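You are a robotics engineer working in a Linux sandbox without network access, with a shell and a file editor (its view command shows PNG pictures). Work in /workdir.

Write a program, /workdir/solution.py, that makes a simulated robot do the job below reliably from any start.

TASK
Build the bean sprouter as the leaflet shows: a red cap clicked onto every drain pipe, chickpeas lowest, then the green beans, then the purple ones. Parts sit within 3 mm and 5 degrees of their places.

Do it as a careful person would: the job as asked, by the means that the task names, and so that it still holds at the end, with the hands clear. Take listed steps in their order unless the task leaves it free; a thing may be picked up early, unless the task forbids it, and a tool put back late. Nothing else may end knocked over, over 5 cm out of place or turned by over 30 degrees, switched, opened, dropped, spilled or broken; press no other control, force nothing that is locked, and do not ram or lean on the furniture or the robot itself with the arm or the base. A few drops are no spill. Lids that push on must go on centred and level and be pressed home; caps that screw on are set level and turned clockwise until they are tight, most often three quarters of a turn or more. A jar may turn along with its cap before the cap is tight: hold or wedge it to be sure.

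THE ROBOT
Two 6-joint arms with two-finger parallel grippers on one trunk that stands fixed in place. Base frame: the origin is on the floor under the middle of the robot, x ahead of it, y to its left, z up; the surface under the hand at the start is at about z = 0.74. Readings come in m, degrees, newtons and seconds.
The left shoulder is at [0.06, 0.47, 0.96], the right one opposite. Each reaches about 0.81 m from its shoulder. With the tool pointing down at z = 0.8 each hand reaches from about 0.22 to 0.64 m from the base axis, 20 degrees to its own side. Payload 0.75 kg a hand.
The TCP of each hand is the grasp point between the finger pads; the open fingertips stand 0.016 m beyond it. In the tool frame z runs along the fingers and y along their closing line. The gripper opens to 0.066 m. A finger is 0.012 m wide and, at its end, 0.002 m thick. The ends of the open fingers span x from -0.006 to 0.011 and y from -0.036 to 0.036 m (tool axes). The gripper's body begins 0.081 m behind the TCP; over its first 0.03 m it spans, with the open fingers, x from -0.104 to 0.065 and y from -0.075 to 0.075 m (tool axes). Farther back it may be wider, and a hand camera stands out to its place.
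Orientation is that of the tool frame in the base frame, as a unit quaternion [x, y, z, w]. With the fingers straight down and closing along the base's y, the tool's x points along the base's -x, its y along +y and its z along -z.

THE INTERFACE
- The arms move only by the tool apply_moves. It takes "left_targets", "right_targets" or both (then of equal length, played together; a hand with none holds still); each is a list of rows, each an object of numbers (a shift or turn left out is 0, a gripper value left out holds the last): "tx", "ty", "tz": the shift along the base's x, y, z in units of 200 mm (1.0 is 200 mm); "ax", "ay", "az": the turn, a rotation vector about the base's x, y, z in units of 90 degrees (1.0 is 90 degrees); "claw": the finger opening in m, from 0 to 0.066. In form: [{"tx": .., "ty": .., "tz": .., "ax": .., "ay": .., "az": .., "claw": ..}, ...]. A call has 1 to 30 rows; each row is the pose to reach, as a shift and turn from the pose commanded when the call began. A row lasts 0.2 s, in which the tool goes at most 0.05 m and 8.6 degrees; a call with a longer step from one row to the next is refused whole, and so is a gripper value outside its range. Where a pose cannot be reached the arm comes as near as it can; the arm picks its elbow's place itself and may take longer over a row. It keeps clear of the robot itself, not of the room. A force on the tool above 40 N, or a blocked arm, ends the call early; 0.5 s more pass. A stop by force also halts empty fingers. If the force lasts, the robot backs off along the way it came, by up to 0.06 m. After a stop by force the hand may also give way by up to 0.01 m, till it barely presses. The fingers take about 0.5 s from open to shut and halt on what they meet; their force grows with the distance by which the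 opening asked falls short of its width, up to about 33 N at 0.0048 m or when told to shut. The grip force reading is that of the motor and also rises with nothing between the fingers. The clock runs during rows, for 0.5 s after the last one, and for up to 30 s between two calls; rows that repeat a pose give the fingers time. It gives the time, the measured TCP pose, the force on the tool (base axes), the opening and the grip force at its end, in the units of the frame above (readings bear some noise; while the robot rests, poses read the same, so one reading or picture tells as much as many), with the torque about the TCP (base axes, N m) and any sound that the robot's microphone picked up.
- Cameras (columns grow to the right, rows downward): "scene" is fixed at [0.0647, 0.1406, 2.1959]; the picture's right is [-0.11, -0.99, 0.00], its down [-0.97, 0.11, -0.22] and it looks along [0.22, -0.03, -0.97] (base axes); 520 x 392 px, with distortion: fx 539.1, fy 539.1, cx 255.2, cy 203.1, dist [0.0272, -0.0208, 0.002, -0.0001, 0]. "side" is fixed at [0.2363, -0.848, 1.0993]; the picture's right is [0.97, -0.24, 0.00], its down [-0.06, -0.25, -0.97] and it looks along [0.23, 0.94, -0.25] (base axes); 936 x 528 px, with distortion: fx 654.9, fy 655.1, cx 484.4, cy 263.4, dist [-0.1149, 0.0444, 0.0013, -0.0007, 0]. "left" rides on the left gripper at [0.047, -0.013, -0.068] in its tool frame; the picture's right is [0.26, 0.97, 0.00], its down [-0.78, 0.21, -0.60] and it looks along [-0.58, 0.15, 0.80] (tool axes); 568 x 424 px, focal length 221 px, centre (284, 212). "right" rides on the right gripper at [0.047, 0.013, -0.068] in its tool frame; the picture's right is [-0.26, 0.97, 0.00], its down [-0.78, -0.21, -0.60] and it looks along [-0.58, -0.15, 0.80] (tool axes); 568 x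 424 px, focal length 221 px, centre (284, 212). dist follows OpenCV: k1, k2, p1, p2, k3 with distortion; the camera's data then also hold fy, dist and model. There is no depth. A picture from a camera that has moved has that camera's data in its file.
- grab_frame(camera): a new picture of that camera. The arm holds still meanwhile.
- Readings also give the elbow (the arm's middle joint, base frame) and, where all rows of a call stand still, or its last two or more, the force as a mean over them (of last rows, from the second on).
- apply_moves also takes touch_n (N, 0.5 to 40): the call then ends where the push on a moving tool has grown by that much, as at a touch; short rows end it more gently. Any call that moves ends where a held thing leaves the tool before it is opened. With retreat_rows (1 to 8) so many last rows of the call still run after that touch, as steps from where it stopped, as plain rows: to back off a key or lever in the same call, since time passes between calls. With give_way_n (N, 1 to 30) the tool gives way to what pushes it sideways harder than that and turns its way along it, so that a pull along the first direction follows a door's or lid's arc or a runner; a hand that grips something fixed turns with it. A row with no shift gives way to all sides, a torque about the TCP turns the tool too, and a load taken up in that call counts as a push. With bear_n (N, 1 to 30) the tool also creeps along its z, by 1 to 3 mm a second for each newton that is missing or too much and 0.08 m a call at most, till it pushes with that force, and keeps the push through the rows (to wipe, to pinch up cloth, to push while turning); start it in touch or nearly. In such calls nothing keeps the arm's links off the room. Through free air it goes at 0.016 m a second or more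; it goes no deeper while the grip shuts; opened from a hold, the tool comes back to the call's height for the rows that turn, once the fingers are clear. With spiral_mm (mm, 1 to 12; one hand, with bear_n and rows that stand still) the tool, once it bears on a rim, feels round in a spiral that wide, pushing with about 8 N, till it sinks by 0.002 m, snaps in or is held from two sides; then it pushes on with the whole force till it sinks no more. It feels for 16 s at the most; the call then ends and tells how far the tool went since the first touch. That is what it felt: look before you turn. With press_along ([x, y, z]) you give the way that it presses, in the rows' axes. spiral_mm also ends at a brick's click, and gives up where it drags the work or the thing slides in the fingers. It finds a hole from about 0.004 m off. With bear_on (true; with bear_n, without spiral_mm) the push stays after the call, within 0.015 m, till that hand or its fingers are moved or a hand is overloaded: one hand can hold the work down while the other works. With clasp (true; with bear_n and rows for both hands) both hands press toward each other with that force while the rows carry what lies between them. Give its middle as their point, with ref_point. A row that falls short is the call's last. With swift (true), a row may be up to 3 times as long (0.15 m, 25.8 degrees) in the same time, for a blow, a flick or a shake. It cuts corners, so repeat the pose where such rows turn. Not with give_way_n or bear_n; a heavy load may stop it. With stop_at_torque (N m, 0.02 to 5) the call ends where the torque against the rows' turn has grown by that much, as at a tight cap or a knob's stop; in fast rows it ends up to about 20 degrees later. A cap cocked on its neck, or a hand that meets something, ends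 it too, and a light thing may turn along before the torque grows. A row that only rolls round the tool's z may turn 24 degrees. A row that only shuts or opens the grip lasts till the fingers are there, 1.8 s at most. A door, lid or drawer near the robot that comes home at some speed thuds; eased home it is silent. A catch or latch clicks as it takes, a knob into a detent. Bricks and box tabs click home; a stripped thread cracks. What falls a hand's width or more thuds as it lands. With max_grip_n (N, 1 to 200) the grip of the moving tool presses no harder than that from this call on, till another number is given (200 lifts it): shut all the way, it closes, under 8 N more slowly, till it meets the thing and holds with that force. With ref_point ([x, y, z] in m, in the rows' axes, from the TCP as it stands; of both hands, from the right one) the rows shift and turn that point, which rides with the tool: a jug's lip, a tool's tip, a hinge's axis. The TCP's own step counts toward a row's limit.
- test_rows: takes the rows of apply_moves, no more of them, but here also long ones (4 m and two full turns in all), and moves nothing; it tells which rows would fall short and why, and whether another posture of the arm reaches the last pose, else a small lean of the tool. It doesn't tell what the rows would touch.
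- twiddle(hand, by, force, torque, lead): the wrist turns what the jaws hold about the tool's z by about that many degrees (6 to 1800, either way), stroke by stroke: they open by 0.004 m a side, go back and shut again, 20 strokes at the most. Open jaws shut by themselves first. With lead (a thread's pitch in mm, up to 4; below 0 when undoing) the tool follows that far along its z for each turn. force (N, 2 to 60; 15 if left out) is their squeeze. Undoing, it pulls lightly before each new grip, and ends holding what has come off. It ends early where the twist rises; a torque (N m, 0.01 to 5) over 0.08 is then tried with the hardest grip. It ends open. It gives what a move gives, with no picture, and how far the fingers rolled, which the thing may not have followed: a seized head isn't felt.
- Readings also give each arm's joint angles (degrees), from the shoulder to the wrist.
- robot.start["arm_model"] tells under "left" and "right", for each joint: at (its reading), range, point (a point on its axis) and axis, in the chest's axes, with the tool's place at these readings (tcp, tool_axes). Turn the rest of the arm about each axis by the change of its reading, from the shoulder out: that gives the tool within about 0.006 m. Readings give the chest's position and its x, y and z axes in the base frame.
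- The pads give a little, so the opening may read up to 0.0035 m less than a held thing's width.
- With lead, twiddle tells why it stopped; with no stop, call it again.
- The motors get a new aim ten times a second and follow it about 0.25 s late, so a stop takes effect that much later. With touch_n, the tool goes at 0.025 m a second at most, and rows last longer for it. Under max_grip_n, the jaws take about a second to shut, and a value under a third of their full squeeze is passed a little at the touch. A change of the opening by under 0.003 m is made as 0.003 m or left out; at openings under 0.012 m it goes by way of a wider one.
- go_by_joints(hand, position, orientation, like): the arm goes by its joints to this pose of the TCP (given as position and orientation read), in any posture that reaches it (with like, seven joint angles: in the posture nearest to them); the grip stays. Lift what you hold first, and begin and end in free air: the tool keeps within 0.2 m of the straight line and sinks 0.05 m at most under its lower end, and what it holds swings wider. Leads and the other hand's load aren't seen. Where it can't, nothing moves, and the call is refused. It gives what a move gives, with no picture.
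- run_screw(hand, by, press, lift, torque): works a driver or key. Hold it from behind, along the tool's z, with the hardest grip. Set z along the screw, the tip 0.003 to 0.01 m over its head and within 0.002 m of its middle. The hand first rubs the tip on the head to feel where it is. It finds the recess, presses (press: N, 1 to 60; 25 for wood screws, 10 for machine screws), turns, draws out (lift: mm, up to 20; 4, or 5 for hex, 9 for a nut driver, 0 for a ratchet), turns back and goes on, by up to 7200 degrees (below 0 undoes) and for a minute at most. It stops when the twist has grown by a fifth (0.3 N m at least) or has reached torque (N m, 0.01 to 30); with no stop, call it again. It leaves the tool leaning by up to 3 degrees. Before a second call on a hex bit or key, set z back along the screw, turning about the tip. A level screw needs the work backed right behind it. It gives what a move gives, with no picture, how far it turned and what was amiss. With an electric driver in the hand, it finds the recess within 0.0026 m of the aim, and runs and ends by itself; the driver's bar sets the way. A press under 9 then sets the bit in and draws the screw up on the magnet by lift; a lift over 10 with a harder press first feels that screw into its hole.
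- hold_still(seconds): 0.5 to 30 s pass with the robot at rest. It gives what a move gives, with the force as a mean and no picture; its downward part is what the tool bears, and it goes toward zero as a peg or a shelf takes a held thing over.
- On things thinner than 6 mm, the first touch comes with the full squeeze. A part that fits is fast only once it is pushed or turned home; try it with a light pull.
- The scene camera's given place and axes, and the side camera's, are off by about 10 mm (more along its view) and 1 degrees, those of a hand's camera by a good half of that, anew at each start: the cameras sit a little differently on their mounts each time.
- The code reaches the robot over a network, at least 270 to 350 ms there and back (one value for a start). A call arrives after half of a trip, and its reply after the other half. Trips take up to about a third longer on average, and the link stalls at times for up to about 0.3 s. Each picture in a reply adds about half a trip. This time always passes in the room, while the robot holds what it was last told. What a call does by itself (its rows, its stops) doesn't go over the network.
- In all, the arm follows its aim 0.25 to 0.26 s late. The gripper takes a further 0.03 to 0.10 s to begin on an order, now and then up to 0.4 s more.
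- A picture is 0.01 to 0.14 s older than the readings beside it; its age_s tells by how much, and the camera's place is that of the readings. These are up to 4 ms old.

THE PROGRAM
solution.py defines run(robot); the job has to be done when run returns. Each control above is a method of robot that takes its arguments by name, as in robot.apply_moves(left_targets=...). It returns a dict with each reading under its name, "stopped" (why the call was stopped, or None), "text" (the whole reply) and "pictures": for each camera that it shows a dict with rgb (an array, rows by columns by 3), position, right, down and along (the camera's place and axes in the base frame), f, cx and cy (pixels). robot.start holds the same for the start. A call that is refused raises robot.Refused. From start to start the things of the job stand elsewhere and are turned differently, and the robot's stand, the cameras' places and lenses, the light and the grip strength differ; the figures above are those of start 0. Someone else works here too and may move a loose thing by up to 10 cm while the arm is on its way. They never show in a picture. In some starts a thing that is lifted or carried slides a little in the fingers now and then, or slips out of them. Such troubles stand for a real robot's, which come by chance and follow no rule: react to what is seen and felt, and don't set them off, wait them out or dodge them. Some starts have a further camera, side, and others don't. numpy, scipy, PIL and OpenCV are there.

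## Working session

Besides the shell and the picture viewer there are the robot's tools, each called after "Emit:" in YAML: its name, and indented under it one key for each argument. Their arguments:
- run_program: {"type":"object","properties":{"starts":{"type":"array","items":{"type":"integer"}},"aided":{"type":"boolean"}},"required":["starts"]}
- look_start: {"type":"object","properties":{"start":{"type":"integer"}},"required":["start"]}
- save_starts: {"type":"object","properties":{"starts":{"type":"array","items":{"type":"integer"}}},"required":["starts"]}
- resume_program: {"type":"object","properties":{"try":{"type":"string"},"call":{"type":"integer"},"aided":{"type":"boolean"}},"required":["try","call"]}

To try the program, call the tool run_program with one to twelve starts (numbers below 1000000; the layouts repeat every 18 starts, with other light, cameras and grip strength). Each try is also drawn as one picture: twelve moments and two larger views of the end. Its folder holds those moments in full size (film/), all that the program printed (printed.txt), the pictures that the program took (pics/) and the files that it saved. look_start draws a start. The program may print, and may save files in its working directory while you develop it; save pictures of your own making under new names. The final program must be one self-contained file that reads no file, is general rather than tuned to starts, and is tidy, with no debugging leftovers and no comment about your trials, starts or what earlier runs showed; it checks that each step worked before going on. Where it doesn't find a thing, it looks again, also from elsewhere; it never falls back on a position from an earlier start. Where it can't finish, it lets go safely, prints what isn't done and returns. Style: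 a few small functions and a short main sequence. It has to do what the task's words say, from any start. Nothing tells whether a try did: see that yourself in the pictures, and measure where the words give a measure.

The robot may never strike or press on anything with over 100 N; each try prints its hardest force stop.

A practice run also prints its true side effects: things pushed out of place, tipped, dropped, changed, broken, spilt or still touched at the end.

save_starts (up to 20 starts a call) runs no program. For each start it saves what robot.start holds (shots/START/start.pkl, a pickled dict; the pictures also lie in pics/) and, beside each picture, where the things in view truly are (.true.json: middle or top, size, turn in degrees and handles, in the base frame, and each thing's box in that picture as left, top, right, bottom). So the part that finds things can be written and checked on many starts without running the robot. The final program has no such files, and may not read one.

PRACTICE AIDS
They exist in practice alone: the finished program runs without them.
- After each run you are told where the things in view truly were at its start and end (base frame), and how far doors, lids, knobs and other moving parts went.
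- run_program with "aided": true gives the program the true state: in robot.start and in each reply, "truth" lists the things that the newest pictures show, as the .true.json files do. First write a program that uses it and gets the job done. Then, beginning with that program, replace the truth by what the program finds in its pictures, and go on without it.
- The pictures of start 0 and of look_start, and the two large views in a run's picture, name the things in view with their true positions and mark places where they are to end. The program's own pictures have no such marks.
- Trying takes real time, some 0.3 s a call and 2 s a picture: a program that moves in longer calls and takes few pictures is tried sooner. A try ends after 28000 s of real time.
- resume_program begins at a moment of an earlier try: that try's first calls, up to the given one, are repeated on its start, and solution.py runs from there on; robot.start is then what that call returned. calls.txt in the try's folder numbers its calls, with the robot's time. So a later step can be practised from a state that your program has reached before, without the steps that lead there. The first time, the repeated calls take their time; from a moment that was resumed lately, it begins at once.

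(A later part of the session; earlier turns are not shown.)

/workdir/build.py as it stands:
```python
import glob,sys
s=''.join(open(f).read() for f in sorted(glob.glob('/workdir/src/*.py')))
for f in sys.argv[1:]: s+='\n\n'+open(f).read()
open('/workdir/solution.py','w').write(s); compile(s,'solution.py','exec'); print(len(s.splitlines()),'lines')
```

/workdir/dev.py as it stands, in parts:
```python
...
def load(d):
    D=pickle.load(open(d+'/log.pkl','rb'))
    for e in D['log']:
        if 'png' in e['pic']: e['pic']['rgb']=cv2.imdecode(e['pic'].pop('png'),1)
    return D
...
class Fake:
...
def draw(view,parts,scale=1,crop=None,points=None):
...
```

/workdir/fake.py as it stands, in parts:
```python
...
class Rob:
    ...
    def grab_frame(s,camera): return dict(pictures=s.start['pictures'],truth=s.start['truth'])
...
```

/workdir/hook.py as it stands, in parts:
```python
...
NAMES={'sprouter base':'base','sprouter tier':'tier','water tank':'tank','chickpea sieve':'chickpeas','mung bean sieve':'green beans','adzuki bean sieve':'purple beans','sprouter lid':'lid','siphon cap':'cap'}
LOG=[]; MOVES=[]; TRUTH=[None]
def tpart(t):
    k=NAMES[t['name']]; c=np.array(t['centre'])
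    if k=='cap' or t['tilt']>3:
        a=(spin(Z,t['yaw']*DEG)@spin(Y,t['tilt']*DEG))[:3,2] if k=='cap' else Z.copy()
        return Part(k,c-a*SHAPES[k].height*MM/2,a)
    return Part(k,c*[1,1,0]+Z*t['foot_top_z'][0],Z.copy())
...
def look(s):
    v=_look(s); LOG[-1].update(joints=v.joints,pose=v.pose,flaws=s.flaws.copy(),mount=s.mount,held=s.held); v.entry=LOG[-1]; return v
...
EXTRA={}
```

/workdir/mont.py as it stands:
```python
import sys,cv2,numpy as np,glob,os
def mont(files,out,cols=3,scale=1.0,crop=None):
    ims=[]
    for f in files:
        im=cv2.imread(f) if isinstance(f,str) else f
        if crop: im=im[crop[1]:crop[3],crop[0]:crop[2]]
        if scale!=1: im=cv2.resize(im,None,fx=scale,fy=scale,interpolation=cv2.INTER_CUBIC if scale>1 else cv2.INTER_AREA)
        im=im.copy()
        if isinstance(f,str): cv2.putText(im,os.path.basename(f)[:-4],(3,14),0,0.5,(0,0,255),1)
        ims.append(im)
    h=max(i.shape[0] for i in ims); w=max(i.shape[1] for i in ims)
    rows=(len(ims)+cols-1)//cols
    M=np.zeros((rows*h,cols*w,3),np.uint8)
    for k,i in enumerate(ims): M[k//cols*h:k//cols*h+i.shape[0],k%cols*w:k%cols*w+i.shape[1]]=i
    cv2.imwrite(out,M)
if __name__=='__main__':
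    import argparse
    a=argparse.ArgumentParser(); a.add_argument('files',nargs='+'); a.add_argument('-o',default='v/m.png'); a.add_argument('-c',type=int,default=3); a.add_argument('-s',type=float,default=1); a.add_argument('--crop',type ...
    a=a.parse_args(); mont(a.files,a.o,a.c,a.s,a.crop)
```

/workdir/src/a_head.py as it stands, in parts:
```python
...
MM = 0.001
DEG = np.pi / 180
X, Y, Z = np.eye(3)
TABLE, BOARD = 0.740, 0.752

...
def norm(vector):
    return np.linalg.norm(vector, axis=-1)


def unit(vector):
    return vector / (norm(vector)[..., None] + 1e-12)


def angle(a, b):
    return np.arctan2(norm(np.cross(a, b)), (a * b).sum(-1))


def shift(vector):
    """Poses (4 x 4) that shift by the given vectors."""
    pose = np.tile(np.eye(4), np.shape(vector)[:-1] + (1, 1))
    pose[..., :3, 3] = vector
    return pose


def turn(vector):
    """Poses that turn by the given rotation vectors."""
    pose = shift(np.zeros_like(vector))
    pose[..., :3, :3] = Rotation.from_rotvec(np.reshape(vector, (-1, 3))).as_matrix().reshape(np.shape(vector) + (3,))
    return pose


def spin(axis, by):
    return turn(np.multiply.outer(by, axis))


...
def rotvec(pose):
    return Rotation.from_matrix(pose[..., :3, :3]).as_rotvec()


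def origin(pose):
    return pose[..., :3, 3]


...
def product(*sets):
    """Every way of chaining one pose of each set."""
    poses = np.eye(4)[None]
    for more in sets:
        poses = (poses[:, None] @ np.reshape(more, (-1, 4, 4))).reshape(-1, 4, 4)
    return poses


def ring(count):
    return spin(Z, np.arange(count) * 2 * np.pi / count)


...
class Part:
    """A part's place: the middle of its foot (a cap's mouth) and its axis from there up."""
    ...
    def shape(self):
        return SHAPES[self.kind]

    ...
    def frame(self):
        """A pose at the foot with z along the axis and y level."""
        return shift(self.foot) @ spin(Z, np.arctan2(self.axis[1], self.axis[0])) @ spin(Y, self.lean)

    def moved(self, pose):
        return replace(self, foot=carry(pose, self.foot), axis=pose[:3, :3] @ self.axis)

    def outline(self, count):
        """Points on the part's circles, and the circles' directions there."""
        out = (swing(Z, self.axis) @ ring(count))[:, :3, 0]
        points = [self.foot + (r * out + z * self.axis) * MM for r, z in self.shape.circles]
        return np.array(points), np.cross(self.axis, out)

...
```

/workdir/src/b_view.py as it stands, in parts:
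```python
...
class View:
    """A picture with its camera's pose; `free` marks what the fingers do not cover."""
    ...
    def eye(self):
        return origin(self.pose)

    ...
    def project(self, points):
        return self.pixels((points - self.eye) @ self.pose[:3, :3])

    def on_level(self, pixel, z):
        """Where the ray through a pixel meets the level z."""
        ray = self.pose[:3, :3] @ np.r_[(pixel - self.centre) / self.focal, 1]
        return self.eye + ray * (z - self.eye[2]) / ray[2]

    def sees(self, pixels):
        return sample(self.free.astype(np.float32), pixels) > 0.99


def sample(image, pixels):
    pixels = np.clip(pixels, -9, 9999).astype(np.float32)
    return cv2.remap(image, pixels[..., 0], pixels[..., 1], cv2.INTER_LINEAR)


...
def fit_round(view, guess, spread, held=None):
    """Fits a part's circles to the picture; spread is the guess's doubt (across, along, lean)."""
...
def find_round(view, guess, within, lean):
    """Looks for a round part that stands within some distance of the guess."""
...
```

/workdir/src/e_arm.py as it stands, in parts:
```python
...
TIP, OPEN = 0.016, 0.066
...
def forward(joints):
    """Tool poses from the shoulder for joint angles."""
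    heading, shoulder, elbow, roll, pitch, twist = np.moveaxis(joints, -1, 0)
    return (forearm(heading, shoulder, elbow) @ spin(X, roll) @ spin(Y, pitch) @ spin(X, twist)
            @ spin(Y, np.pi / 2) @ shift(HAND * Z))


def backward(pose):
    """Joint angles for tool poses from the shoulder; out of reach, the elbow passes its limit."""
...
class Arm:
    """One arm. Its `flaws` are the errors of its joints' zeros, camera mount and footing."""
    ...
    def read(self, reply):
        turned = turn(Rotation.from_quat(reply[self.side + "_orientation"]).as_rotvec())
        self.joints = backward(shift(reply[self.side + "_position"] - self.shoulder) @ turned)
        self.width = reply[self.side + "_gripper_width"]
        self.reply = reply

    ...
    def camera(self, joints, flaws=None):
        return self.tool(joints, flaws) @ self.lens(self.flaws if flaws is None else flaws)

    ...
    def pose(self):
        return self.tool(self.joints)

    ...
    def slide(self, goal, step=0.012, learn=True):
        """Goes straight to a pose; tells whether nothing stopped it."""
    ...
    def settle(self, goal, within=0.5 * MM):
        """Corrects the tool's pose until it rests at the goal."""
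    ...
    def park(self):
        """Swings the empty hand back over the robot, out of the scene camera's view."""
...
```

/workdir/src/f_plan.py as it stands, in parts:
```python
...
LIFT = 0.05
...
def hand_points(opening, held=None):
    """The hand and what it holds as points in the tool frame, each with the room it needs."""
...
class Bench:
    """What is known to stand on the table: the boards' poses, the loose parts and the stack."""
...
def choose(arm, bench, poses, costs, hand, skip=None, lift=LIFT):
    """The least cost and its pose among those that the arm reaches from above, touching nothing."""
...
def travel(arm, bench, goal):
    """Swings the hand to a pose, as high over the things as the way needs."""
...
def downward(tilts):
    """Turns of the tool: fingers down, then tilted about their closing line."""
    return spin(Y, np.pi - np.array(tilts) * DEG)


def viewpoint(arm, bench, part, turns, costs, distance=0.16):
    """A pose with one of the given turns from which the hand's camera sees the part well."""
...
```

View /workdir/v/m.png

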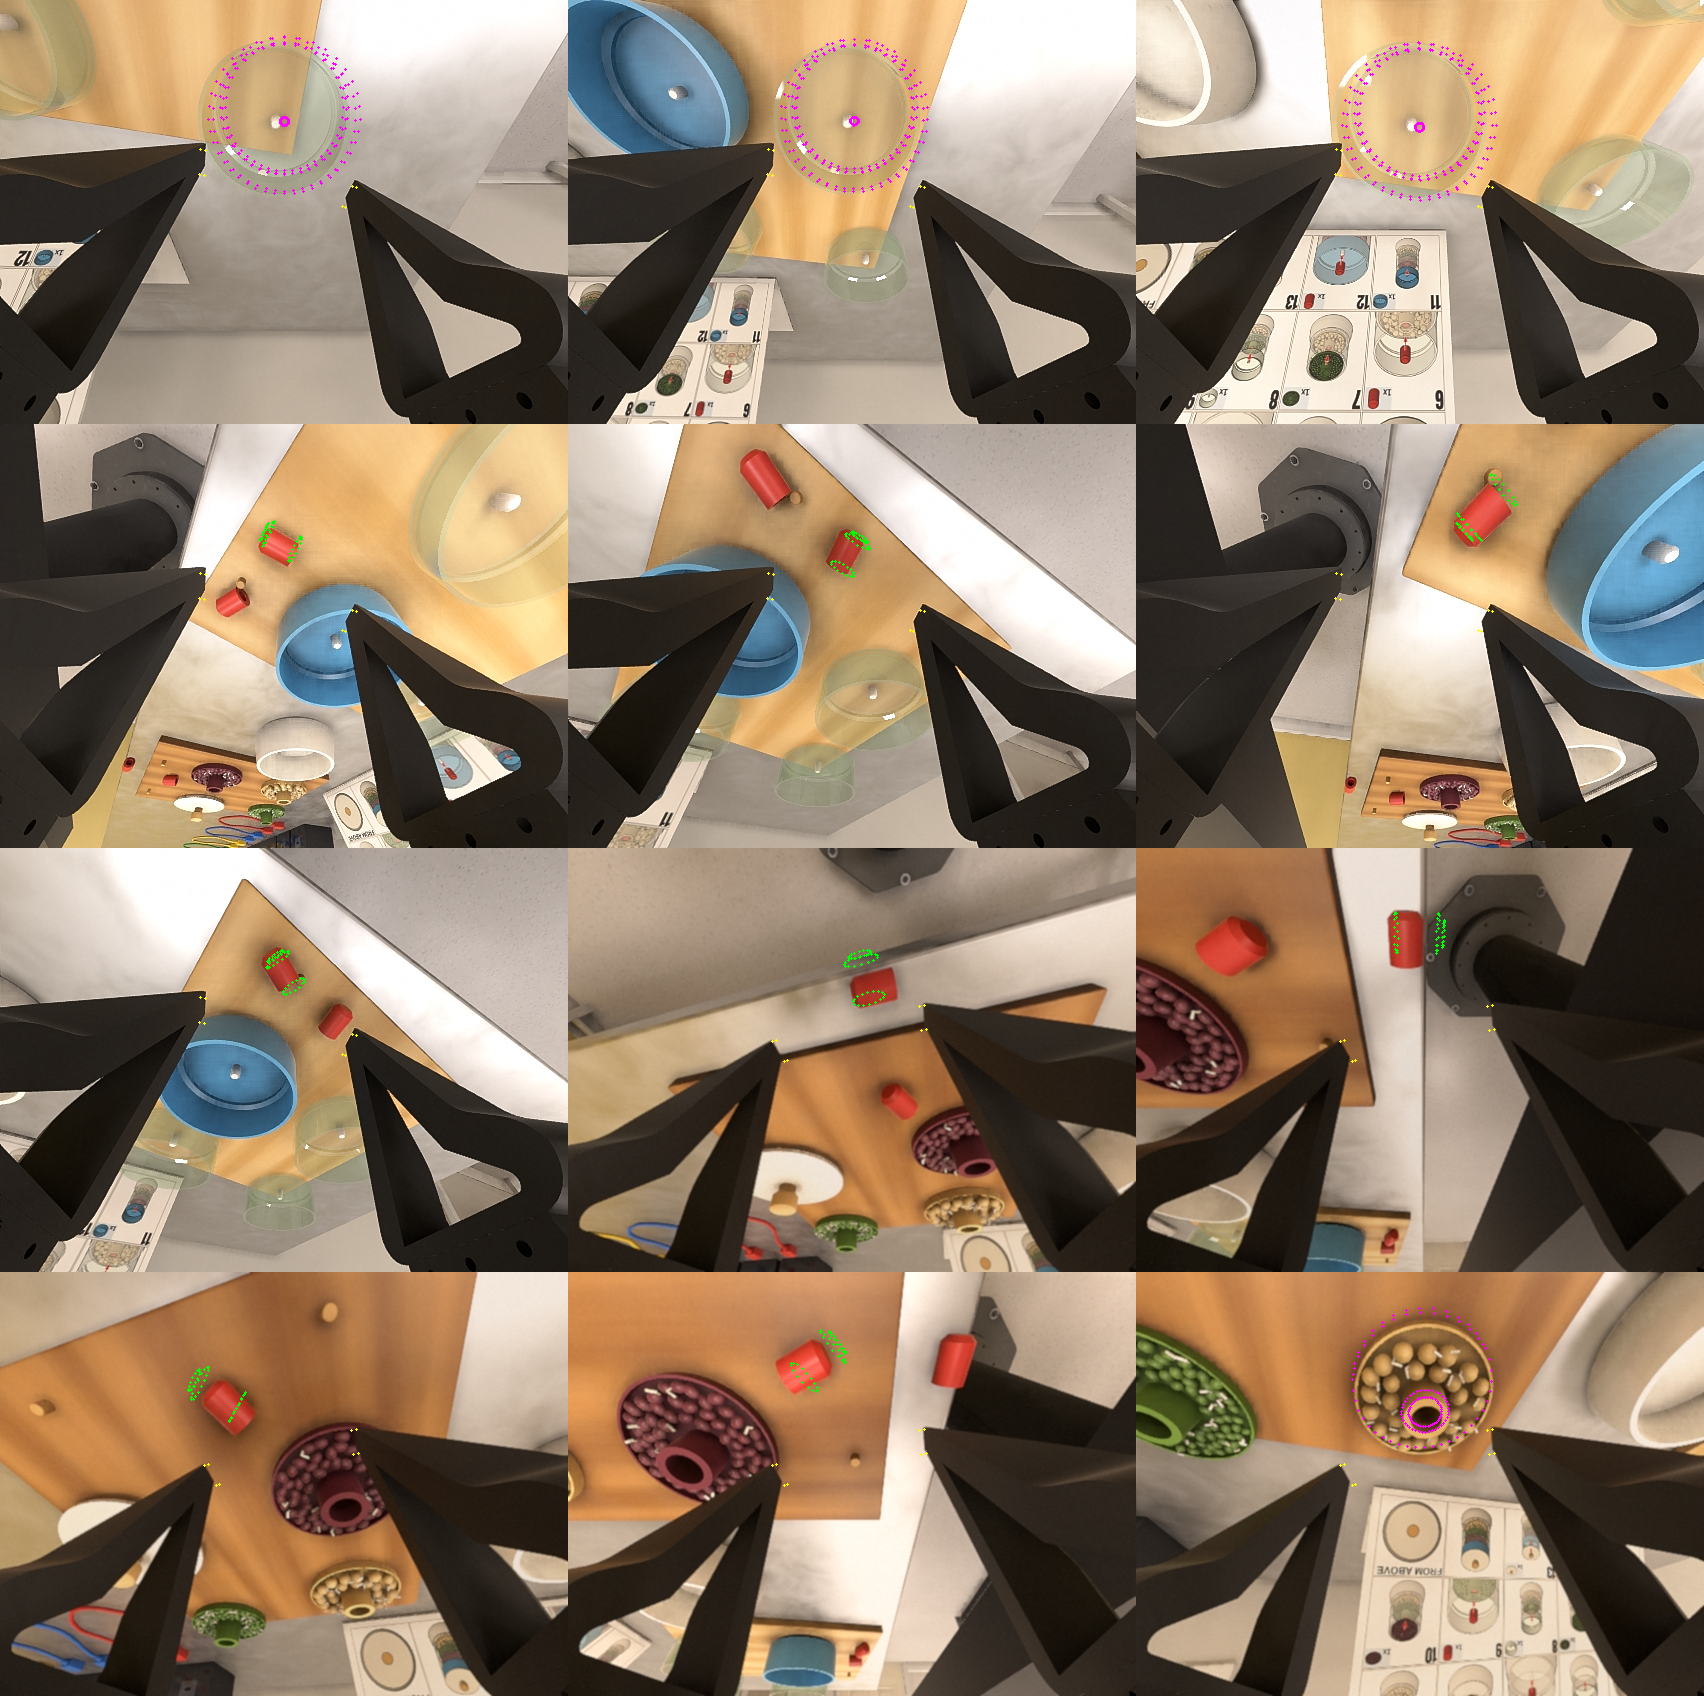

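```bash
cd /workdir; cat > src/c_cap.py <<'EOF'


# ---------------------------------------------------------------- caps in a picture

def redness(rgb):
    return rgb @ np.float32([1, -2.2, 1.2])


def red_spots(view, level, distance=None):
    """The pixels at the middle of the red patches that are about as large as a cap."""
    smooth = cv2.GaussianBlur(view.rgb, (0, 0), 0.7)
    red = redness(smooth)
    labels, count = ndimage.label((red > 0.33 * smooth[..., 0]) & (red > 25))
    spots = []
    for label, box in enumerate(ndimage.find_objects(labels), 1):
        patch = ndimage.binary_fill_holes(labels[box] == label)
        pixel = np.argwhere(patch).mean(0)[::-1] + [box[1].start, box[0].start]
        depth = (view.on_level(pixel, level) - view.eye) @ view.pose[:3, 2]
        r, g, b = np.median(smooth[box][patch], 0)
        if depth > 0 and 120 < patch.sum() * (depth / MM) ** 2 / view.focal.prod() < 1000 and g - b > -0.08 * (r - g):
            spots.append(pixel)
    return spots


def cap_edge(view, middle):
    """Points on the outline of the cap around a place."""
    size = view.focal[0] * MM / ((middle - view.eye) @ view.pose[:3, 2])
    steps = np.arange(3 * size, 22 * size, 0.25)
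    rays = view.project(middle) + ring(90)[:, None, :2, 0] * steps[:, None]
    red = sample(redness(cv2.GaussianBlur(view.rgb, (0, 0), 0.6)), rays)
    fall = -ndimage.gaussian_filter1d(red, 2, axis=1, order=1)
    inside = np.cumsum(red < 0.2 * np.median(red[:, :8]), axis=1) < 8
    later = np.maximum.accumulate((red * inside)[:, ::-1], axis=1)[:, ::-1]
    edge = rays[np.arange(90), (fall * inside * (later <= red + 5)).argmax(1)]
    return edge[(edge > 1).all(1) & (edge < np.array(view.rgb.shape[1::-1]) - 2).all(1)]


def fit_cap(view, edge, guess, spread):
    """Fits a cap's outline to edge points; spread is the guess's doubt (3 shifts, 2 turns in its frame)."""
    def posed(change):
        axis = (guess.frame @ turn(np.r_[change[3:], 0]))[:3, 2]
        return replace(guess, foot=guess.middle + change[:3] - axis * norm(guess.top - guess.middle), axis=axis)

    def misfit(values):
        pixels = view.project(posed(values * spread).outline(32)[0]).reshape(-1, 2)
        hull = cv2.convexHull(pixels.astype(np.float32), returnPoints=False)[:, 0]
        normals = unit(pixels[np.roll(hull, -1)] - pixels[hull])[:, ::-1] * [1, -1]
        off = ((edge[:, None] - pixels[hull]) * normals).sum(-1).max(1)
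        return np.r_[1.5 * off / (1 + (off / 0.7) ** 2) ** 0.375, values]

    fit = least_squares(misfit, np.zeros(5), max_nfev=25)
    cap = posed(fit.x * spread)
    return replace(cap, quality=float(np.mean(abs(fit.fun[:-5]) < 0.8)) - 0.01 * (fit.x ** 2).sum()), fit.cost


def hole_misfit(view, cap):
    """How badly the darkness of the end that faces the camera agrees with its being the mouth."""
    facing = unit(view.eye - cap.middle) @ cap.axis
    end = cap.top if facing > 0 else cap.foot
    red = cv2.GaussianBlur(view.rgb[..., 0], (0, 0), 1.0)
    around = view.project(end + (cap.frame @ ring(12))[:, :3, 0] * 7 * MM)
    dark = 1 - sample(red, view.project(end)[None, None]).item() / np.median(sample(red, around[None]))
    return np.clip(abs(facing) * 4 - 1, 0, 1) * np.clip((dark - 0.15) * np.sign(facing) * 8, -1, 1)


def resting_caps(view, pixel, edge, level):
    """The ways in which a cap seen at a pixel may rest on a level, each with its misfit."""
    axes = [Z, -Z] + list(ring(8)[:, :3, 0])
    for axis in axes:
        middle = view.on_level(pixel, level + (12 if axis[2] else 9) * MM)
        spread = np.r_[8 * MM, 8 * MM, 1.5 * MM, 0.3 * DEG if axis[2] else 40 * DEG, 0.3 * DEG]
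        cap, misfit = fit_cap(view, edge, Part("cap", middle - axis * 12 * MM, axis), spread)
        yield misfit + 12 * hole_misfit(view, cap), cap


def find_cap(view, near, within):
    """The cap that rests nearest to a place, and by how much its misfit beats the cap turned end over end."""
    spots = [(norm(view.on_level(pixel, near[2]) - near), pixel) for pixel in red_spots(view, near[2])]
    off, pixel = min(spots, key=lambda spot: spot[0], default=(np.inf, None))
    if off > within:
        return None, 0
    edge = cap_edge(view, view.on_level(pixel, near[2]))
    ways = sorted((way for level in (TABLE, BOARD) for way in resting_caps(view, edge.mean(0), edge, level)), key=lambda way: way[0])
    misfit, cap = ways[0]
    return cap, min(other for other, way in ways if way.axis @ cap.axis < 0.8) - misfit
EOF
cat > t4.py <<'EOF'
from dev import *
ims=[]
for d in sys.argv[1:]:
  D=load(d); caps=[tpart(t) for t in D['log'][0]['truth'] if t['name']=='siphon cap']
  for e in D['log']:
    if e['cam']=='scene' : continue
    a=Arm(Fake(D['start']),e['cam']); a.flaws=D['extra'][e['cam']]['flaws']; v=View(e['pic'],a.camera(e['joints']))
    for i,c in enumerate(caps):
        u=v.project(c.middle)
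        if norm(c.middle-v.eye)>.22 or not v.sees(u+ring(8)[None,:,:2,0]*25).all(): continue
        t=time.time(); f,m=find_cap(v,c.middle,.02)
        if f is None: print(i,'none'); continue
        print(i,e['cam'],'d %.0f'%(norm(c.middle-v.eye)/MM),(f.middle-c.middle)/MM,'yaw %.0f lean %.0f'%(np.arctan2(f.axis[1],f.axis[0])/DEG,f.lean/DEG),'q %.2f margin %.1f t %.1f'%(f.quality,m,time.time()-t))
        u=v.project(f.middle).astype(int); im=draw(v,[f],4)
        for p in cap_edge(v,f.middle): cv2.circle(im,tuple(((p+.5)*4-.5).round().astype(int)),1,(255,0,0),-1)
        ims.append(im[max(0,u[1]*4-130):u[1]*4+130,max(0,u[0]*4-130):u[0]*4+130])
mont(ims[:36],'v/m.png',6,1)
EOF
python3 t4.py runs/009_start0 | sort -s -k1,1
```

```text
0 left d 167 [ 0.75 -5.1  -2.41] yaw -179 lean 90 q 0.97 margin 11.7 t 2.4
0 left d 160 [ 1.27 -3.78 -2.59] yaw -179 lean 90 q 0.86 margin 2.4 t 4.7
1 left d 188 [ 1.01 -6.81 -3.12] yaw -118 lean 90 q 0.83 margin 14.8 t 2.5
1 left d 160 [ 1.25 -5.52 -3.58] yaw -119 lean 90 q 0.92 margin 15.1 t 2.1
1 left d 128 [-0.09 -3.68 -1.26] yaw -118 lean 90 q 0.99 margin 15.3 t 2.1
1 left d 165 [ 1.08 -3.72 -2.74] yaw -118 lean 90 q 0.88 margin 5.4 t 3.7
2 right d 187 [ 4.95  1.16 -0.85] yaw -155 lean 90 q 0.94 margin 15.7 t 4.5
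2 right d 218 [ 3.27  0.42 -2.62] yaw -155 lean 90 q 0.77 margin 23.9 t 2.8
2 right d 160 [ 9.91  4.41 -1.58] yaw -154 lean 90 q 0.99 margin 10.0 t 3.7
2 right d 141 [ 8.31  3.74 -0.61] yaw -154 lean 90 q 0.98 margin 26.0 t 2.2
2 right d 130 [7.61 3.31 0.32] yaw -154 lean 90 q 0.98 margin 17.2 t 2.5
2 right d 131 [ 8.25  3.1  -1.19] yaw -154 lean 90 q 0.87 margin 4.9 t 2.4
3 right d 129 [ 7.97  3.48 -1.93] yaw -91 lean 90 q 0.95 margin 10.5 t 2.9
```

View /workdir/v/m.png

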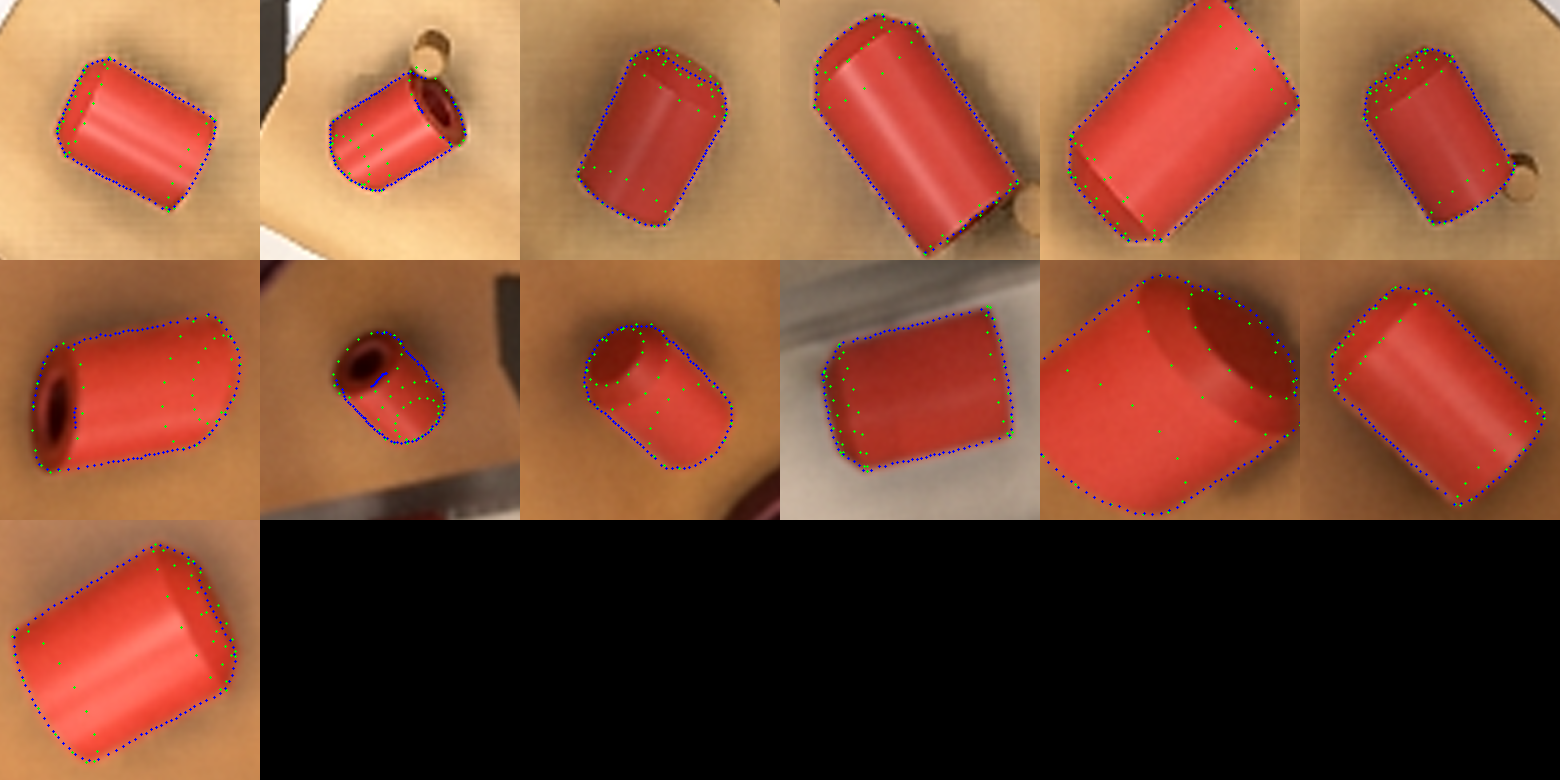

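```bash
cd /workdir; grep -A8 '^0.770' runs/006_start0/printed.txt | cut -c1-250;  grep -A8 '^0.770' runs/006_start8/printed.txt | cut -c1-250; cat > t5.py <<'EOF'
from dev import *
import re
for d in('0','8'):
    rows=[[float(x) for x in re.findall(r'-?\d+\.?\d*',l)][:16] for l in open(f'runs/006_start{d}/printed.txt') if re.match(r'0\.\d\d\d \[',l)]
    for r in rows:
        r=np.array(r); q=backward(shift(r[1:4]*MM-[.06,.47,.96])@spin(Z,-50*DEG)@downward(0)); P=forward(q); J=np.array([np.r_[origin(forward(q+1e-6*e))-origin(P),rotvec(forward(q+1e-6*e)@inv(P))]/1e-6 for e in np.eye(6)]).T
        print(r[4:10],J.T@r[10:16])
D=load('runs/009_start0')
for m in D['moves'][:0]:
    print(m['side'],np.sign(m['path'][-1]-m['path'][-2]),(m['lag']+m['q']-m['path'][-1])/DEG,m['q']/DEG)
EOF
python3 t5.py
```

```text
0.770 [340.   63.5 767.7] [ 0.03  0.27 -0.01  0.22  0.11 -0.04] [0.0, -1.5, 1.9] [0.13, 0.01, 0.01] None
0.758 [339.7  63.8 755.6] [ 0.04  0.28 -0.    0.15  0.19  0.01] [-0.1, -0.2, 1.8] [0.09, 0.05, -0.02] None
0.746 [340.1  63.9 751.9] [ 0.06 -0.74  0.11  0.22  1.   -0.02] [-5.6, 8.1, 17.1] [0.16, 0.1, 0.01] None
0.734 [339.1  62.2 752.2] [-0.15 -2.25  0.29  0.25  2.07 -0.24] [-1.1, 1.0, 0.6] [-0.01, 0.0, 0.03] stopped in row 6 (left hand): the force on the tool passed its limit at 42 N (the readings are from after the stop); the commanded pose is now the mea
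t: 97.1
left_position: [0.3391, 0.0622, 0.7522]
left_orientation: [0.423, 0.906, 0.002, 0.0]
left_force: [-1.1, 1.0, 0.6]
left_mean force: [-10.57, 17.47, 32.85]
0.770 [338.7  66.9 765.6] [ 0.06  0.45  0.13  0.23  0.46 -0.02] [-1.1, 1.7, 1.8] [0.13, 0.08, 0.0] None
0.758 [338.9  66.2 754.6] [0.02 0.32 0.16 0.25 0.3  0.03] [-1.3, 2.0, 0.9] [0.11, 0.03, 0.0] None
0.746 [339.4  66.2 753.2] [ 0.07 -0.89  0.13  0.25  1.55 -0.02] [-7.2, 12.8, 21.7] [0.37, 0.27, -0.01] None
0.734 [338.2  65.  753.4] [-0.07 -2.46  0.43  0.08  2.6  -0.06] [0.9, -1.8, -0.1] [0.06, 0.01, 0.01] stopped in row 5 (left hand): the force on the tool passed its limit at 45 N (the readings are from after the stop); the commanded pose is now the me
t: 101.0
left_position: [0.3382, 0.065, 0.7534]
left_orientation: [0.423, 0.906, 0.003, -0.004]
left_force: [0.9, -1.8, -0.1]
left_moment: [0.06, 0.01, 0.01]
[ 0.03  0.27 -0.01  0.22  0.11 -0.04] [-0.41 -1.06 -0.81 -0.09 -0.13 -0.01]
[ 0.04  0.28 -0.    0.15  0.19  0.01] [-0.12 -0.81 -0.37 -0.01  0.08  0.02]
[ 0.06 -0.74  0.11  0.22  1.   -0.02] [ 0.   -6.2  -0.18 -0.    2.16 -0.01]
[-0.15 -2.25  0.29  0.25  2.07 -0.24] [-0.14 -0.    0.4  -0.08  0.28 -0.03]
[ 0.06  0.45  0.13  0.23  0.46 -0.02] [ 0.03 -0.34  0.47  0.02  0.56  0.  ]
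[0.02 0.32 0.16 0.25 0.3  0.03] [ 0.03  0.16  0.8   0.04  0.58 -0.  ]
[ 0.07 -0.89  0.13  0.25  1.55 -0.02] [ 0.66 -7.17  0.83  0.21  3.38  0.01]
[-0.07 -2.46  0.43  0.08  2.6  -0.06] [-0.13 -0.31 -0.68 -0.03 -0.34 -0.01]
```

```bash
cd /workdir; python3 - <<'EOF'
s=open('src/a_head.py').read()
old=s[s.index('def turn(vector):'):s.index('def spin(')]
new='''def turn(vector):
    """Poses that turn by the given rotation vectors."""
    by = norm(vector)[..., None, None]
    skew = np.tensordot(unit(np.asarray(vector)), SKEW, 1)
    return np.eye(4) + np.sin(by) * skew + (1 - np.cos(by)) * skew @ skew


'''
s=s.replace(old,new).replace("TABLE, BOARD =","SKEW = np.pad(np.cross(np.eye(3), np.eye(3)[:, None]), ((0, 0), (0, 1), (0, 1)))\nTABLE, BOARD =").replace("+ 1e-12)","+ 1e-30)")
open('src/a_head.py','w').write(s)
s=open('src/c_cap.py').read()
s=s.replace("posed(values * spread)","posed(values[:5] * spread)").replace("sum(-1).max(1)\n","sum(-1).max(1) + 0.3 + 0.2 * values[5]\n").replace("np.zeros(5), max_nfev","np.zeros(6), max_nfev").replace("fit.x * spread","fit.x[:5] * spread").replace("fit.fun[:-5]","fit.fun[:-6]")
s=s.replace("8 * MM, 8 * MM, 1.5 * MM,","8 * MM, 8 * MM, 0.5 * MM,").replace("* 7 * MM)","* 5.7 * MM)").replace("(dark - 0.15)","(dark - 0.25)")
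open('src/c_cap.py','w').write(s)
EOF
python3 -c "
from dev import *
v=np.random.randn(4,3); print(abs(turn(v)[:,:3,:3]-Rotation.from_rotvec(v).as_matrix()).max(), turn(np.zeros(3)))"
python3 t4.py runs/009_start0 | sort -s -k1,1
cat > src/g_hand.py <<'EOF'


# ---------------------------------------------------------------- picking and placing

@dataclass
class Grip:
    """Where a part is pinched (r, z), how far from the fingertips, and how thick it is there, in mm."""
    r: float
    z: float
    pad: float
    width: float
    play: float


WALL, HUB = Grip(54.5, 32, 12, 3, 24), Grip(0, 23, 6, 30, 14)
GRIPS = {"base": WALL, "tier": WALL, "tank": WALL, "chickpeas": HUB, "green beans": HUB, "purple beans": HUB,
         "lid": Grip(0, 29, 8, 26, 16), "cap": Grip(0, 16, 7, 18, 12)}
LOOKS = product(ring(24), downward([-20, 0, 15, 30]))


def grasps(part):
    """Sets of tool poses that hold the part in one way each, with that way's cost."""
    grip, frames = GRIPS[part.kind], part.frame @ ring(36)
    tilts = [0, 10, -10, 20, -20, 28, -28, 35, -35, 42]
    if part.kind == "cap" and part.lean > 30 * DEG:
        lying = part.lean < 150 * DEG
        grip = Grip(0, 13, 4.5, 18, 12) if lying else Grip(0, 10, 6, 18, 12)
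        upright = part.frame @ shift(grip.z * MM * Z) @ spin(Y, -part.lean)
        frames = upright @ ring(2 if lying else 24) @ shift(-grip.z * MM * Z)
    for tilt in tilts:
        hold = downward(tilt) @ shift((grip.pad * MM - TIP) * Z)
        for side in ring(2 if grip.r else 1):
            poses = frames @ shift(np.array([0, grip.r, grip.z]) * MM) @ side @ hold
            for same in poses[:, None] if len(poses) == 2 else [poses]:
                yield same, (tilt / 35) ** 2


def opening(part):
    return (GRIPS[part.kind].width + GRIPS[part.kind].play) * MM


def plan_landing(arm, bench, held, berths, costs, skip=None):
    """The least cost and the tool's pose for setting a held part into one of the berths."""
    return choose(arm, bench, berths @ inv(held.frame), costs, hand_points(opening(held)), skip)


def plan_grasp(arm, bench, part, berths, costs):
    """The least cost and the tool's pose for taking a part so that it can go into one of the berths."""
    best = np.inf, None
    for poses, cost in grasps(part):
        if cost < best[0]:
            cost, pose = choose(arm, bench, poses, cost, hand_points(opening(part)), part)
        if cost < best[0]:
            cost += plan_landing(arm, bench, part.moved(inv(pose)), berths, costs, part)[0]
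        if cost < best[0]:
            best = cost, pose
    return best


def measure_held(arm, view, doubt):
    """Finds how the part sits in the fingers; tells by how much it has shifted."""
    guess = arm.held.moved(arm.pose)
    if guess.kind == "cap":
        spread = np.r_[[doubt] * 3, [doubt / 0.02] * 2]
        fit = fit_cap(view, cap_edge(view, guess.middle), guess, spread)[0]
    else:
        fit = fit_round(view, guess, (doubt, doubt, doubt / 0.06))
    arm.held = fit.moved(inv(arm.pose))
    print("   held", fit.kind, (fit.foot - guess.foot) @ arm.pose[:3, :3] / MM, (fit.axis - guess.axis) @ arm.pose[:3, :3] / DEG, "q %.2f" % fit.quality)
    return fit


def pick(arm, bench, part, pose):
    """Takes the part with the tool at the given pose and lifts it."""
    arm.claw = opening(part)
    travel(arm, bench, shift(LIFT * Z) @ pose)
    arm.settle(shift(0.025 * Z) @ pose, 2 * MM)
    arm.settle(pose, 1 * MM)
    print("   at grasp", origin(inv(pose) @ arm.pose) / MM, rotvec(inv(pose) @ arm.pose) / DEG)
    arm.grip(0.0)
    print("   width", arm.width, arm.reply[arm.side + "_gripper_force"], origin(inv(pose) @ arm.pose) / MM)
    arm.held = part.moved(inv(arm.pose))
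    bench.loose.remove(part)
    arm.slide(shift(LIFT * Z) @ arm.pose)
    print("   width", arm.width)
    measure_held(arm, arm.look(), 3 * MM)


def release(arm):
    part, arm.held = arm.held.moved(arm.pose), None
    arm.grip(opening(part))
    arm.slide(shift(LIFT * Z) @ arm.pose)
    arm.claw = OPEN
    return part
EOF
cat > x2.py <<'EOF'
def true_bench(robot):
    b=Bench()
    for t in LOG[0]['truth']+[t for t in robot.start['truth'] if 'board' in t['name']]:
        if 'board' in t['name']: b.boards.append(shift(t['centre'])@spin(Z,(t['yaw']+90)*DEG))
        elif t['name'] in NAMES and 'foot_top_z' in t: b.loose.append(tpart(t))
    return b
def locate(arm,bench,part,within=.02,dist=.16):
    arm.claw=OPEN
    goal=viewpoint(arm,bench,part,LOOKS,angle(LOOKS[:,:3,2],-Z)*.3,dist); travel(arm,bench,goal); arm.robot.tag=part.kind; view=arm.look()
    f=find_cap(view,part.middle,within)[0] if part.kind=='cap' else find_round(view,part,within,3*DEG) if within>.005 else fit_round(view,part,(within,within,3*DEG))
    print('locate',part.kind,f.foot/MM,f.axis/DEG,'q %.2f'%f.quality,'d',(f.foot-part.foot)/MM); part.foot,part.axis=f.foot,f.axis; return view
def put(arm,bench,seat,drop,look=None):
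    b=seat.frame@ring(36); c,pose=plan_landing(arm,bench,arm.held,b,0)
    if look is not None:
        goal=viewpoint(arm,bench,look,(shift(-origin(pose))@pose)[None],np.zeros(1),.17); travel(arm,bench,goal); arm.robot.tag='side'; view=arm.look(); held=measure_held(arm,view,1*MM)
        f=fit_round(view,look,(3*MM,2*MM,1*DEG),held); print('side look',(f.top-look.top)/MM,f.axis/DEG,'%.2f'%f.quality); seat.foot=seat.foot+(f.top-look.top)*[1,1,0]
        c,pose=plan_landing(arm,bench,arm.held,seat.frame@ring(36),0)
    travel(arm,bench,shift(LIFT*Z)@pose); arm.settle(shift((drop+.003)*Z)@pose); arm.robot.tag='hover'; measure_held(arm,arm.look(),1*MM)
    print('hover',(arm.held.moved(arm.pose).foot-seat.foot)/MM,arm.held.moved(arm.pose).axis/DEG)
    return pose
FL={'left':([ 0.8,-0.18,-0.27,-4.3,0.1,1.04],[ 0.74,1.09,-3.51],[-1.17,-0.15,-0.07],[0.22,1.08,0.7 ]),'right':([ 0.51,0.51,-1.31,-0.47,-1.41,0.1 ],[ 0.79,3.16,-4.14],[0.1,0.09,0.04],[-1.87,-0.7,-4.32])}
def arms0(robot):
    L,R=Arm(robot,'left'),Arm(robot,'right')
    for a in(L,R): f=FL[a.side]; a.flaws=np.r_[np.array(f[0])*DEG,np.array(f[1])*MM,np.array(f[2])*DEG,np.array(f[3])*MM]; a.doubt=.012; a.park()
    robot.tag='scene'; robot.grab_frame(camera='scene'); return L,R
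def report(arm,goal,tag=''):
    h=arm.held.moved(arm.pose); print('  ',tag,arm.robot.n,'res',(origin(arm.pose)-origin(goal))/MM,rotvec(arm.pose@inv(goal))/DEG,'foot z %.1f'%(h.foot[2]/MM),'F',arm.reply[arm.side+'_force'],arm.reply.get(arm.side+'_mean force'),arm.width)
@devrun
def run(robot):
    L,R=arms0(robot); bench=true_bench(robot); get=lambda k:[p for p in bench.loose if p.kind==k]
    base=get('base')[0]; locate(L,bench,base); site=Part('base',np.array([.34,.062,TABLE]),Z)
    c,pose=plan_grasp(L,bench,base,site.frame@ring(36),0); print('plan',c,angle(pose[:3,2],-Z)/DEG); pick(L,bench,base,pose)
    pose=put(L,bench,site,.005); L.slide(pose,.004,False); report(L,pose); base=release(L); bench.stack.append(base); locate(L,bench,base)
    tier=min(get('tier'),key=lambda p:p.foot[0]); locate(L,bench,tier); seat=Part('tier',base.top-7*MM*Z,Z)
    c,pose=plan_grasp(L,bench,tier,seat.frame@ring(36),0); print('plan',c,angle(pose[:3,2],-Z)/DEG); pick(L,bench,tier,pose)
    pose=put(L,bench,seat,.007,base)
    for dz in (6,3,0,-2): g=shift(dz*MM*Z)@pose; L.slide(g,.003,False); report(L,g,dz)
    tier=release(L); bench.stack.append(tier); locate(L,bench,tier,.003); print('tier-base',(tier.foot-base.foot)/MM)
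    cap=get('cap')[1]; locate(L,bench,cap,dist=.13)
    leans=np.array([0,10,-10,20,-20]); rests=np.array([shift((12*np.cos(l*DEG)+9*abs(np.sin(l*DEG))+1)*MM*Z)@spin(Y,l*DEG)@shift(-12*MM*Z) for l in leans])
    berths=product(shift([.42,.41,BOARD]),ring(24),rests); costs=np.tile((leans/15)**2,24)
    for cap in (get('cap')[1],get('cap')[0]):
        locate(L,bench,cap,dist=.13); c,pose=plan_grasp(L,bench,cap,berths,costs); print('plan',c)
        if pose is not None: break
    print(angle(pose[:3,2],-Z)/DEG); pick(L,bench,cap,pose); c,pose=plan_landing(L,bench,L.held,berths,costs)
    travel(L,bench,shift(LIFT*Z)@pose); L.settle(shift(.008*Z)@pose,2*MM); L.slide(pose,.004,False); report(L,pose); print('lean',L.held.moved(L.pose).lean/DEG)
    cap=release(L); bench.loose.append(cap); locate(L,bench,cap,dist=.13)
    seat=Part('cap',tier.foot+4*MM*Z,Z); c,pose=plan_grasp(L,bench,cap,seat.frame@ring(36),0); print('plan',c,angle(pose[:3,2],-Z)/DEG); pick(L,bench,cap,pose)
    pose=put(L,bench,seat,.016,tier); EXTRA['state']=dict(n=robot.n,aim=L.aim,lag=L.lag,held=L.held.__dict__,pose=pose,tier=tier.__dict__)
    for dz in (15,12,9,6,3,0,-3,-6,-9):
        g=shift(dz*MM*Z)@pose; ok=L.slide(g,.003,False); report(L,g,dz)
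        if not ok or 'click' in L.reply['text']: print(L.reply['text']); break
    measure_held(L,L.look(),3*MM); cap=release(L); locate(L,bench,tier,.003); print('cap',(cap.foot-tier.foot)/MM); robot.grab_frame(camera='side')
EOF
python3 build.py hook.py x2.py;  time python3 fake.py x2.py 0 2>&1 | tail -32
```

```text
2.220446049250313e-16 [[1. 0. 0. 0.]
 [0. 1. 0. 0.]
 [0. 0. 1. 0.]
 [0. 0. 0. 1.]]
0 left d 167 [ 0.43 -4.46  0.01] yaw -179 lean 90 q 1.00 margin 12.6 t 3.0
0 left d 160 [ 0.6  -4.08 -0.07] yaw -179 lean 90 q 0.89 margin 2.3 t 3.0
1 left d 188 [ 1.72 -3.34 -0.15] yaw 62 lean 90 q 0.80 margin 4.2 t 2.8
1 left d 160 [ 0.71 -4.61 -0.36] yaw -119 lean 90 q 0.91 margin 13.3 t 2.6
1 left d 128 [-0.48 -3.56  0.09] yaw -118 lean 90 q 1.00 margin 15.1 t 2.3
1 left d 165 [ 0.42 -4.01 -0.11] yaw -118 lean 90 q 0.91 margin 5.2 t 2.2
2 right d 187 [5.46 1.22 0.1 ] yaw -155 lean 90 q 0.93 margin 12.4 t 2.5
2 right d 218 [ 5.87  0.66 -0.03] yaw -155 lean 90 q 0.82 margin 17.7 t 2.0
2 right d 160 [8.09 4.39 0.05] yaw -154 lean 90 q 1.00 margin 26.8 t 2.7
2 right d 141 [7.73 3.62 0.15] yaw -154 lean 90 q 0.98 margin 31.2 t 2.5
2 right d 130 [7.59 3.33 0.39] yaw -154 lean 90 q 0.95 margin 16.7 t 2.5
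2 right d 131 [8.01 2.91 0.02] yaw -154 lean 90 q 0.87 margin 4.7 t 2.4
3 right d 129 [7.3  3.46 0.03] yaw -91 lean 90 q 0.98 margin 10.6 t 2.9
923 lines
   width 0.0661 0.1 [0. 0. 0.]
   width 0.0661
   held base [-0.02  0.05 -0.45] [0.22 0.33 0.  ] q 0.22
   held base [ 0.02 -0.18  0.03] [-0.18  0.01 -0.  ] q 0.22
hover [-0.06  0.17  7.97] [-0.15 -0.09 57.3 ]
    15 res [-0.  0. -0.] [-0. -0.  0.] foot z 740.0 F [0.3, -0.2, 0.0] None 0.0661
locate base [327.9   51.57 748.62] [-0.94 -2.   57.25] q 0.20 d [-12.04 -10.59   8.64]
locate tier [429.68 434.75 752.5 ] [ 2.3  -2.96 57.17] q 0.29 d [ 7.68 20.75  0.5 ]
plan 0.27110485669188655 3.753535198375173
   at grasp [-0. -0.  0.] [ 0. -0.  0.]
   width 0.0661 0.1 [-0. -0.  0.]
   width 0.0661
   held tier [-3.53 -1.06  3.61] [ 1.49 -0.16  0.02] q 0.26
   held tier [-0.1   0.39  0.33] [0.09 0.45 0.  ] q 0.27
side look [-0.71  2.95 -0.75] [-0.91 -2.21 57.25] 0.14
   held tier [-0.08 -0.14 -0.29] [-0.22  0.11 -0.  ] q 0.29
hover [-0.17 -0.01 10.28] [-0.01 -0.24 57.3 ]
   6 33 res [0. 0. 0.] [-0. -0. -0.] foot z 792.9 F [0.3, -0.2, 0.0] None 0.0661
   3 34 res [ 0. -0.  0.] [-0. -0. -0.] foot z 789.9 F [0.3, -0.2, 0.0] None 0.0661
   0 35 res [ 0. -0.  0.] [-0. -0. -0.] foot z 786.9 F [0.3, -0.2, 0.0] None 0.0661
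   -2 36 res [ 0. -0.  0.] [-0. -0. -0.] foot z 784.9 F [0.3, -0.2, 0.0] None 0.0661
locate tier [321.53  60.35 783.91] [ 2.97 -3.24 57.13] q 0.28 d [-4.76  7.4  -0.96]
tier-base [-6.37  8.77 35.29]
Traceback (most recent call last):
  File "/workdir/hook.py", line 35, in run
    try: f(spy)
         ~^^^^^
  File "<string>", line 39, in run
  File "<string>", line 11, in locate
AttributeError: 'NoneType' object has no attribute 'foot'

calls 42 pics 11 real 7
real	0m7.641s
user	0m11.797s
sys	0m0.367s
```

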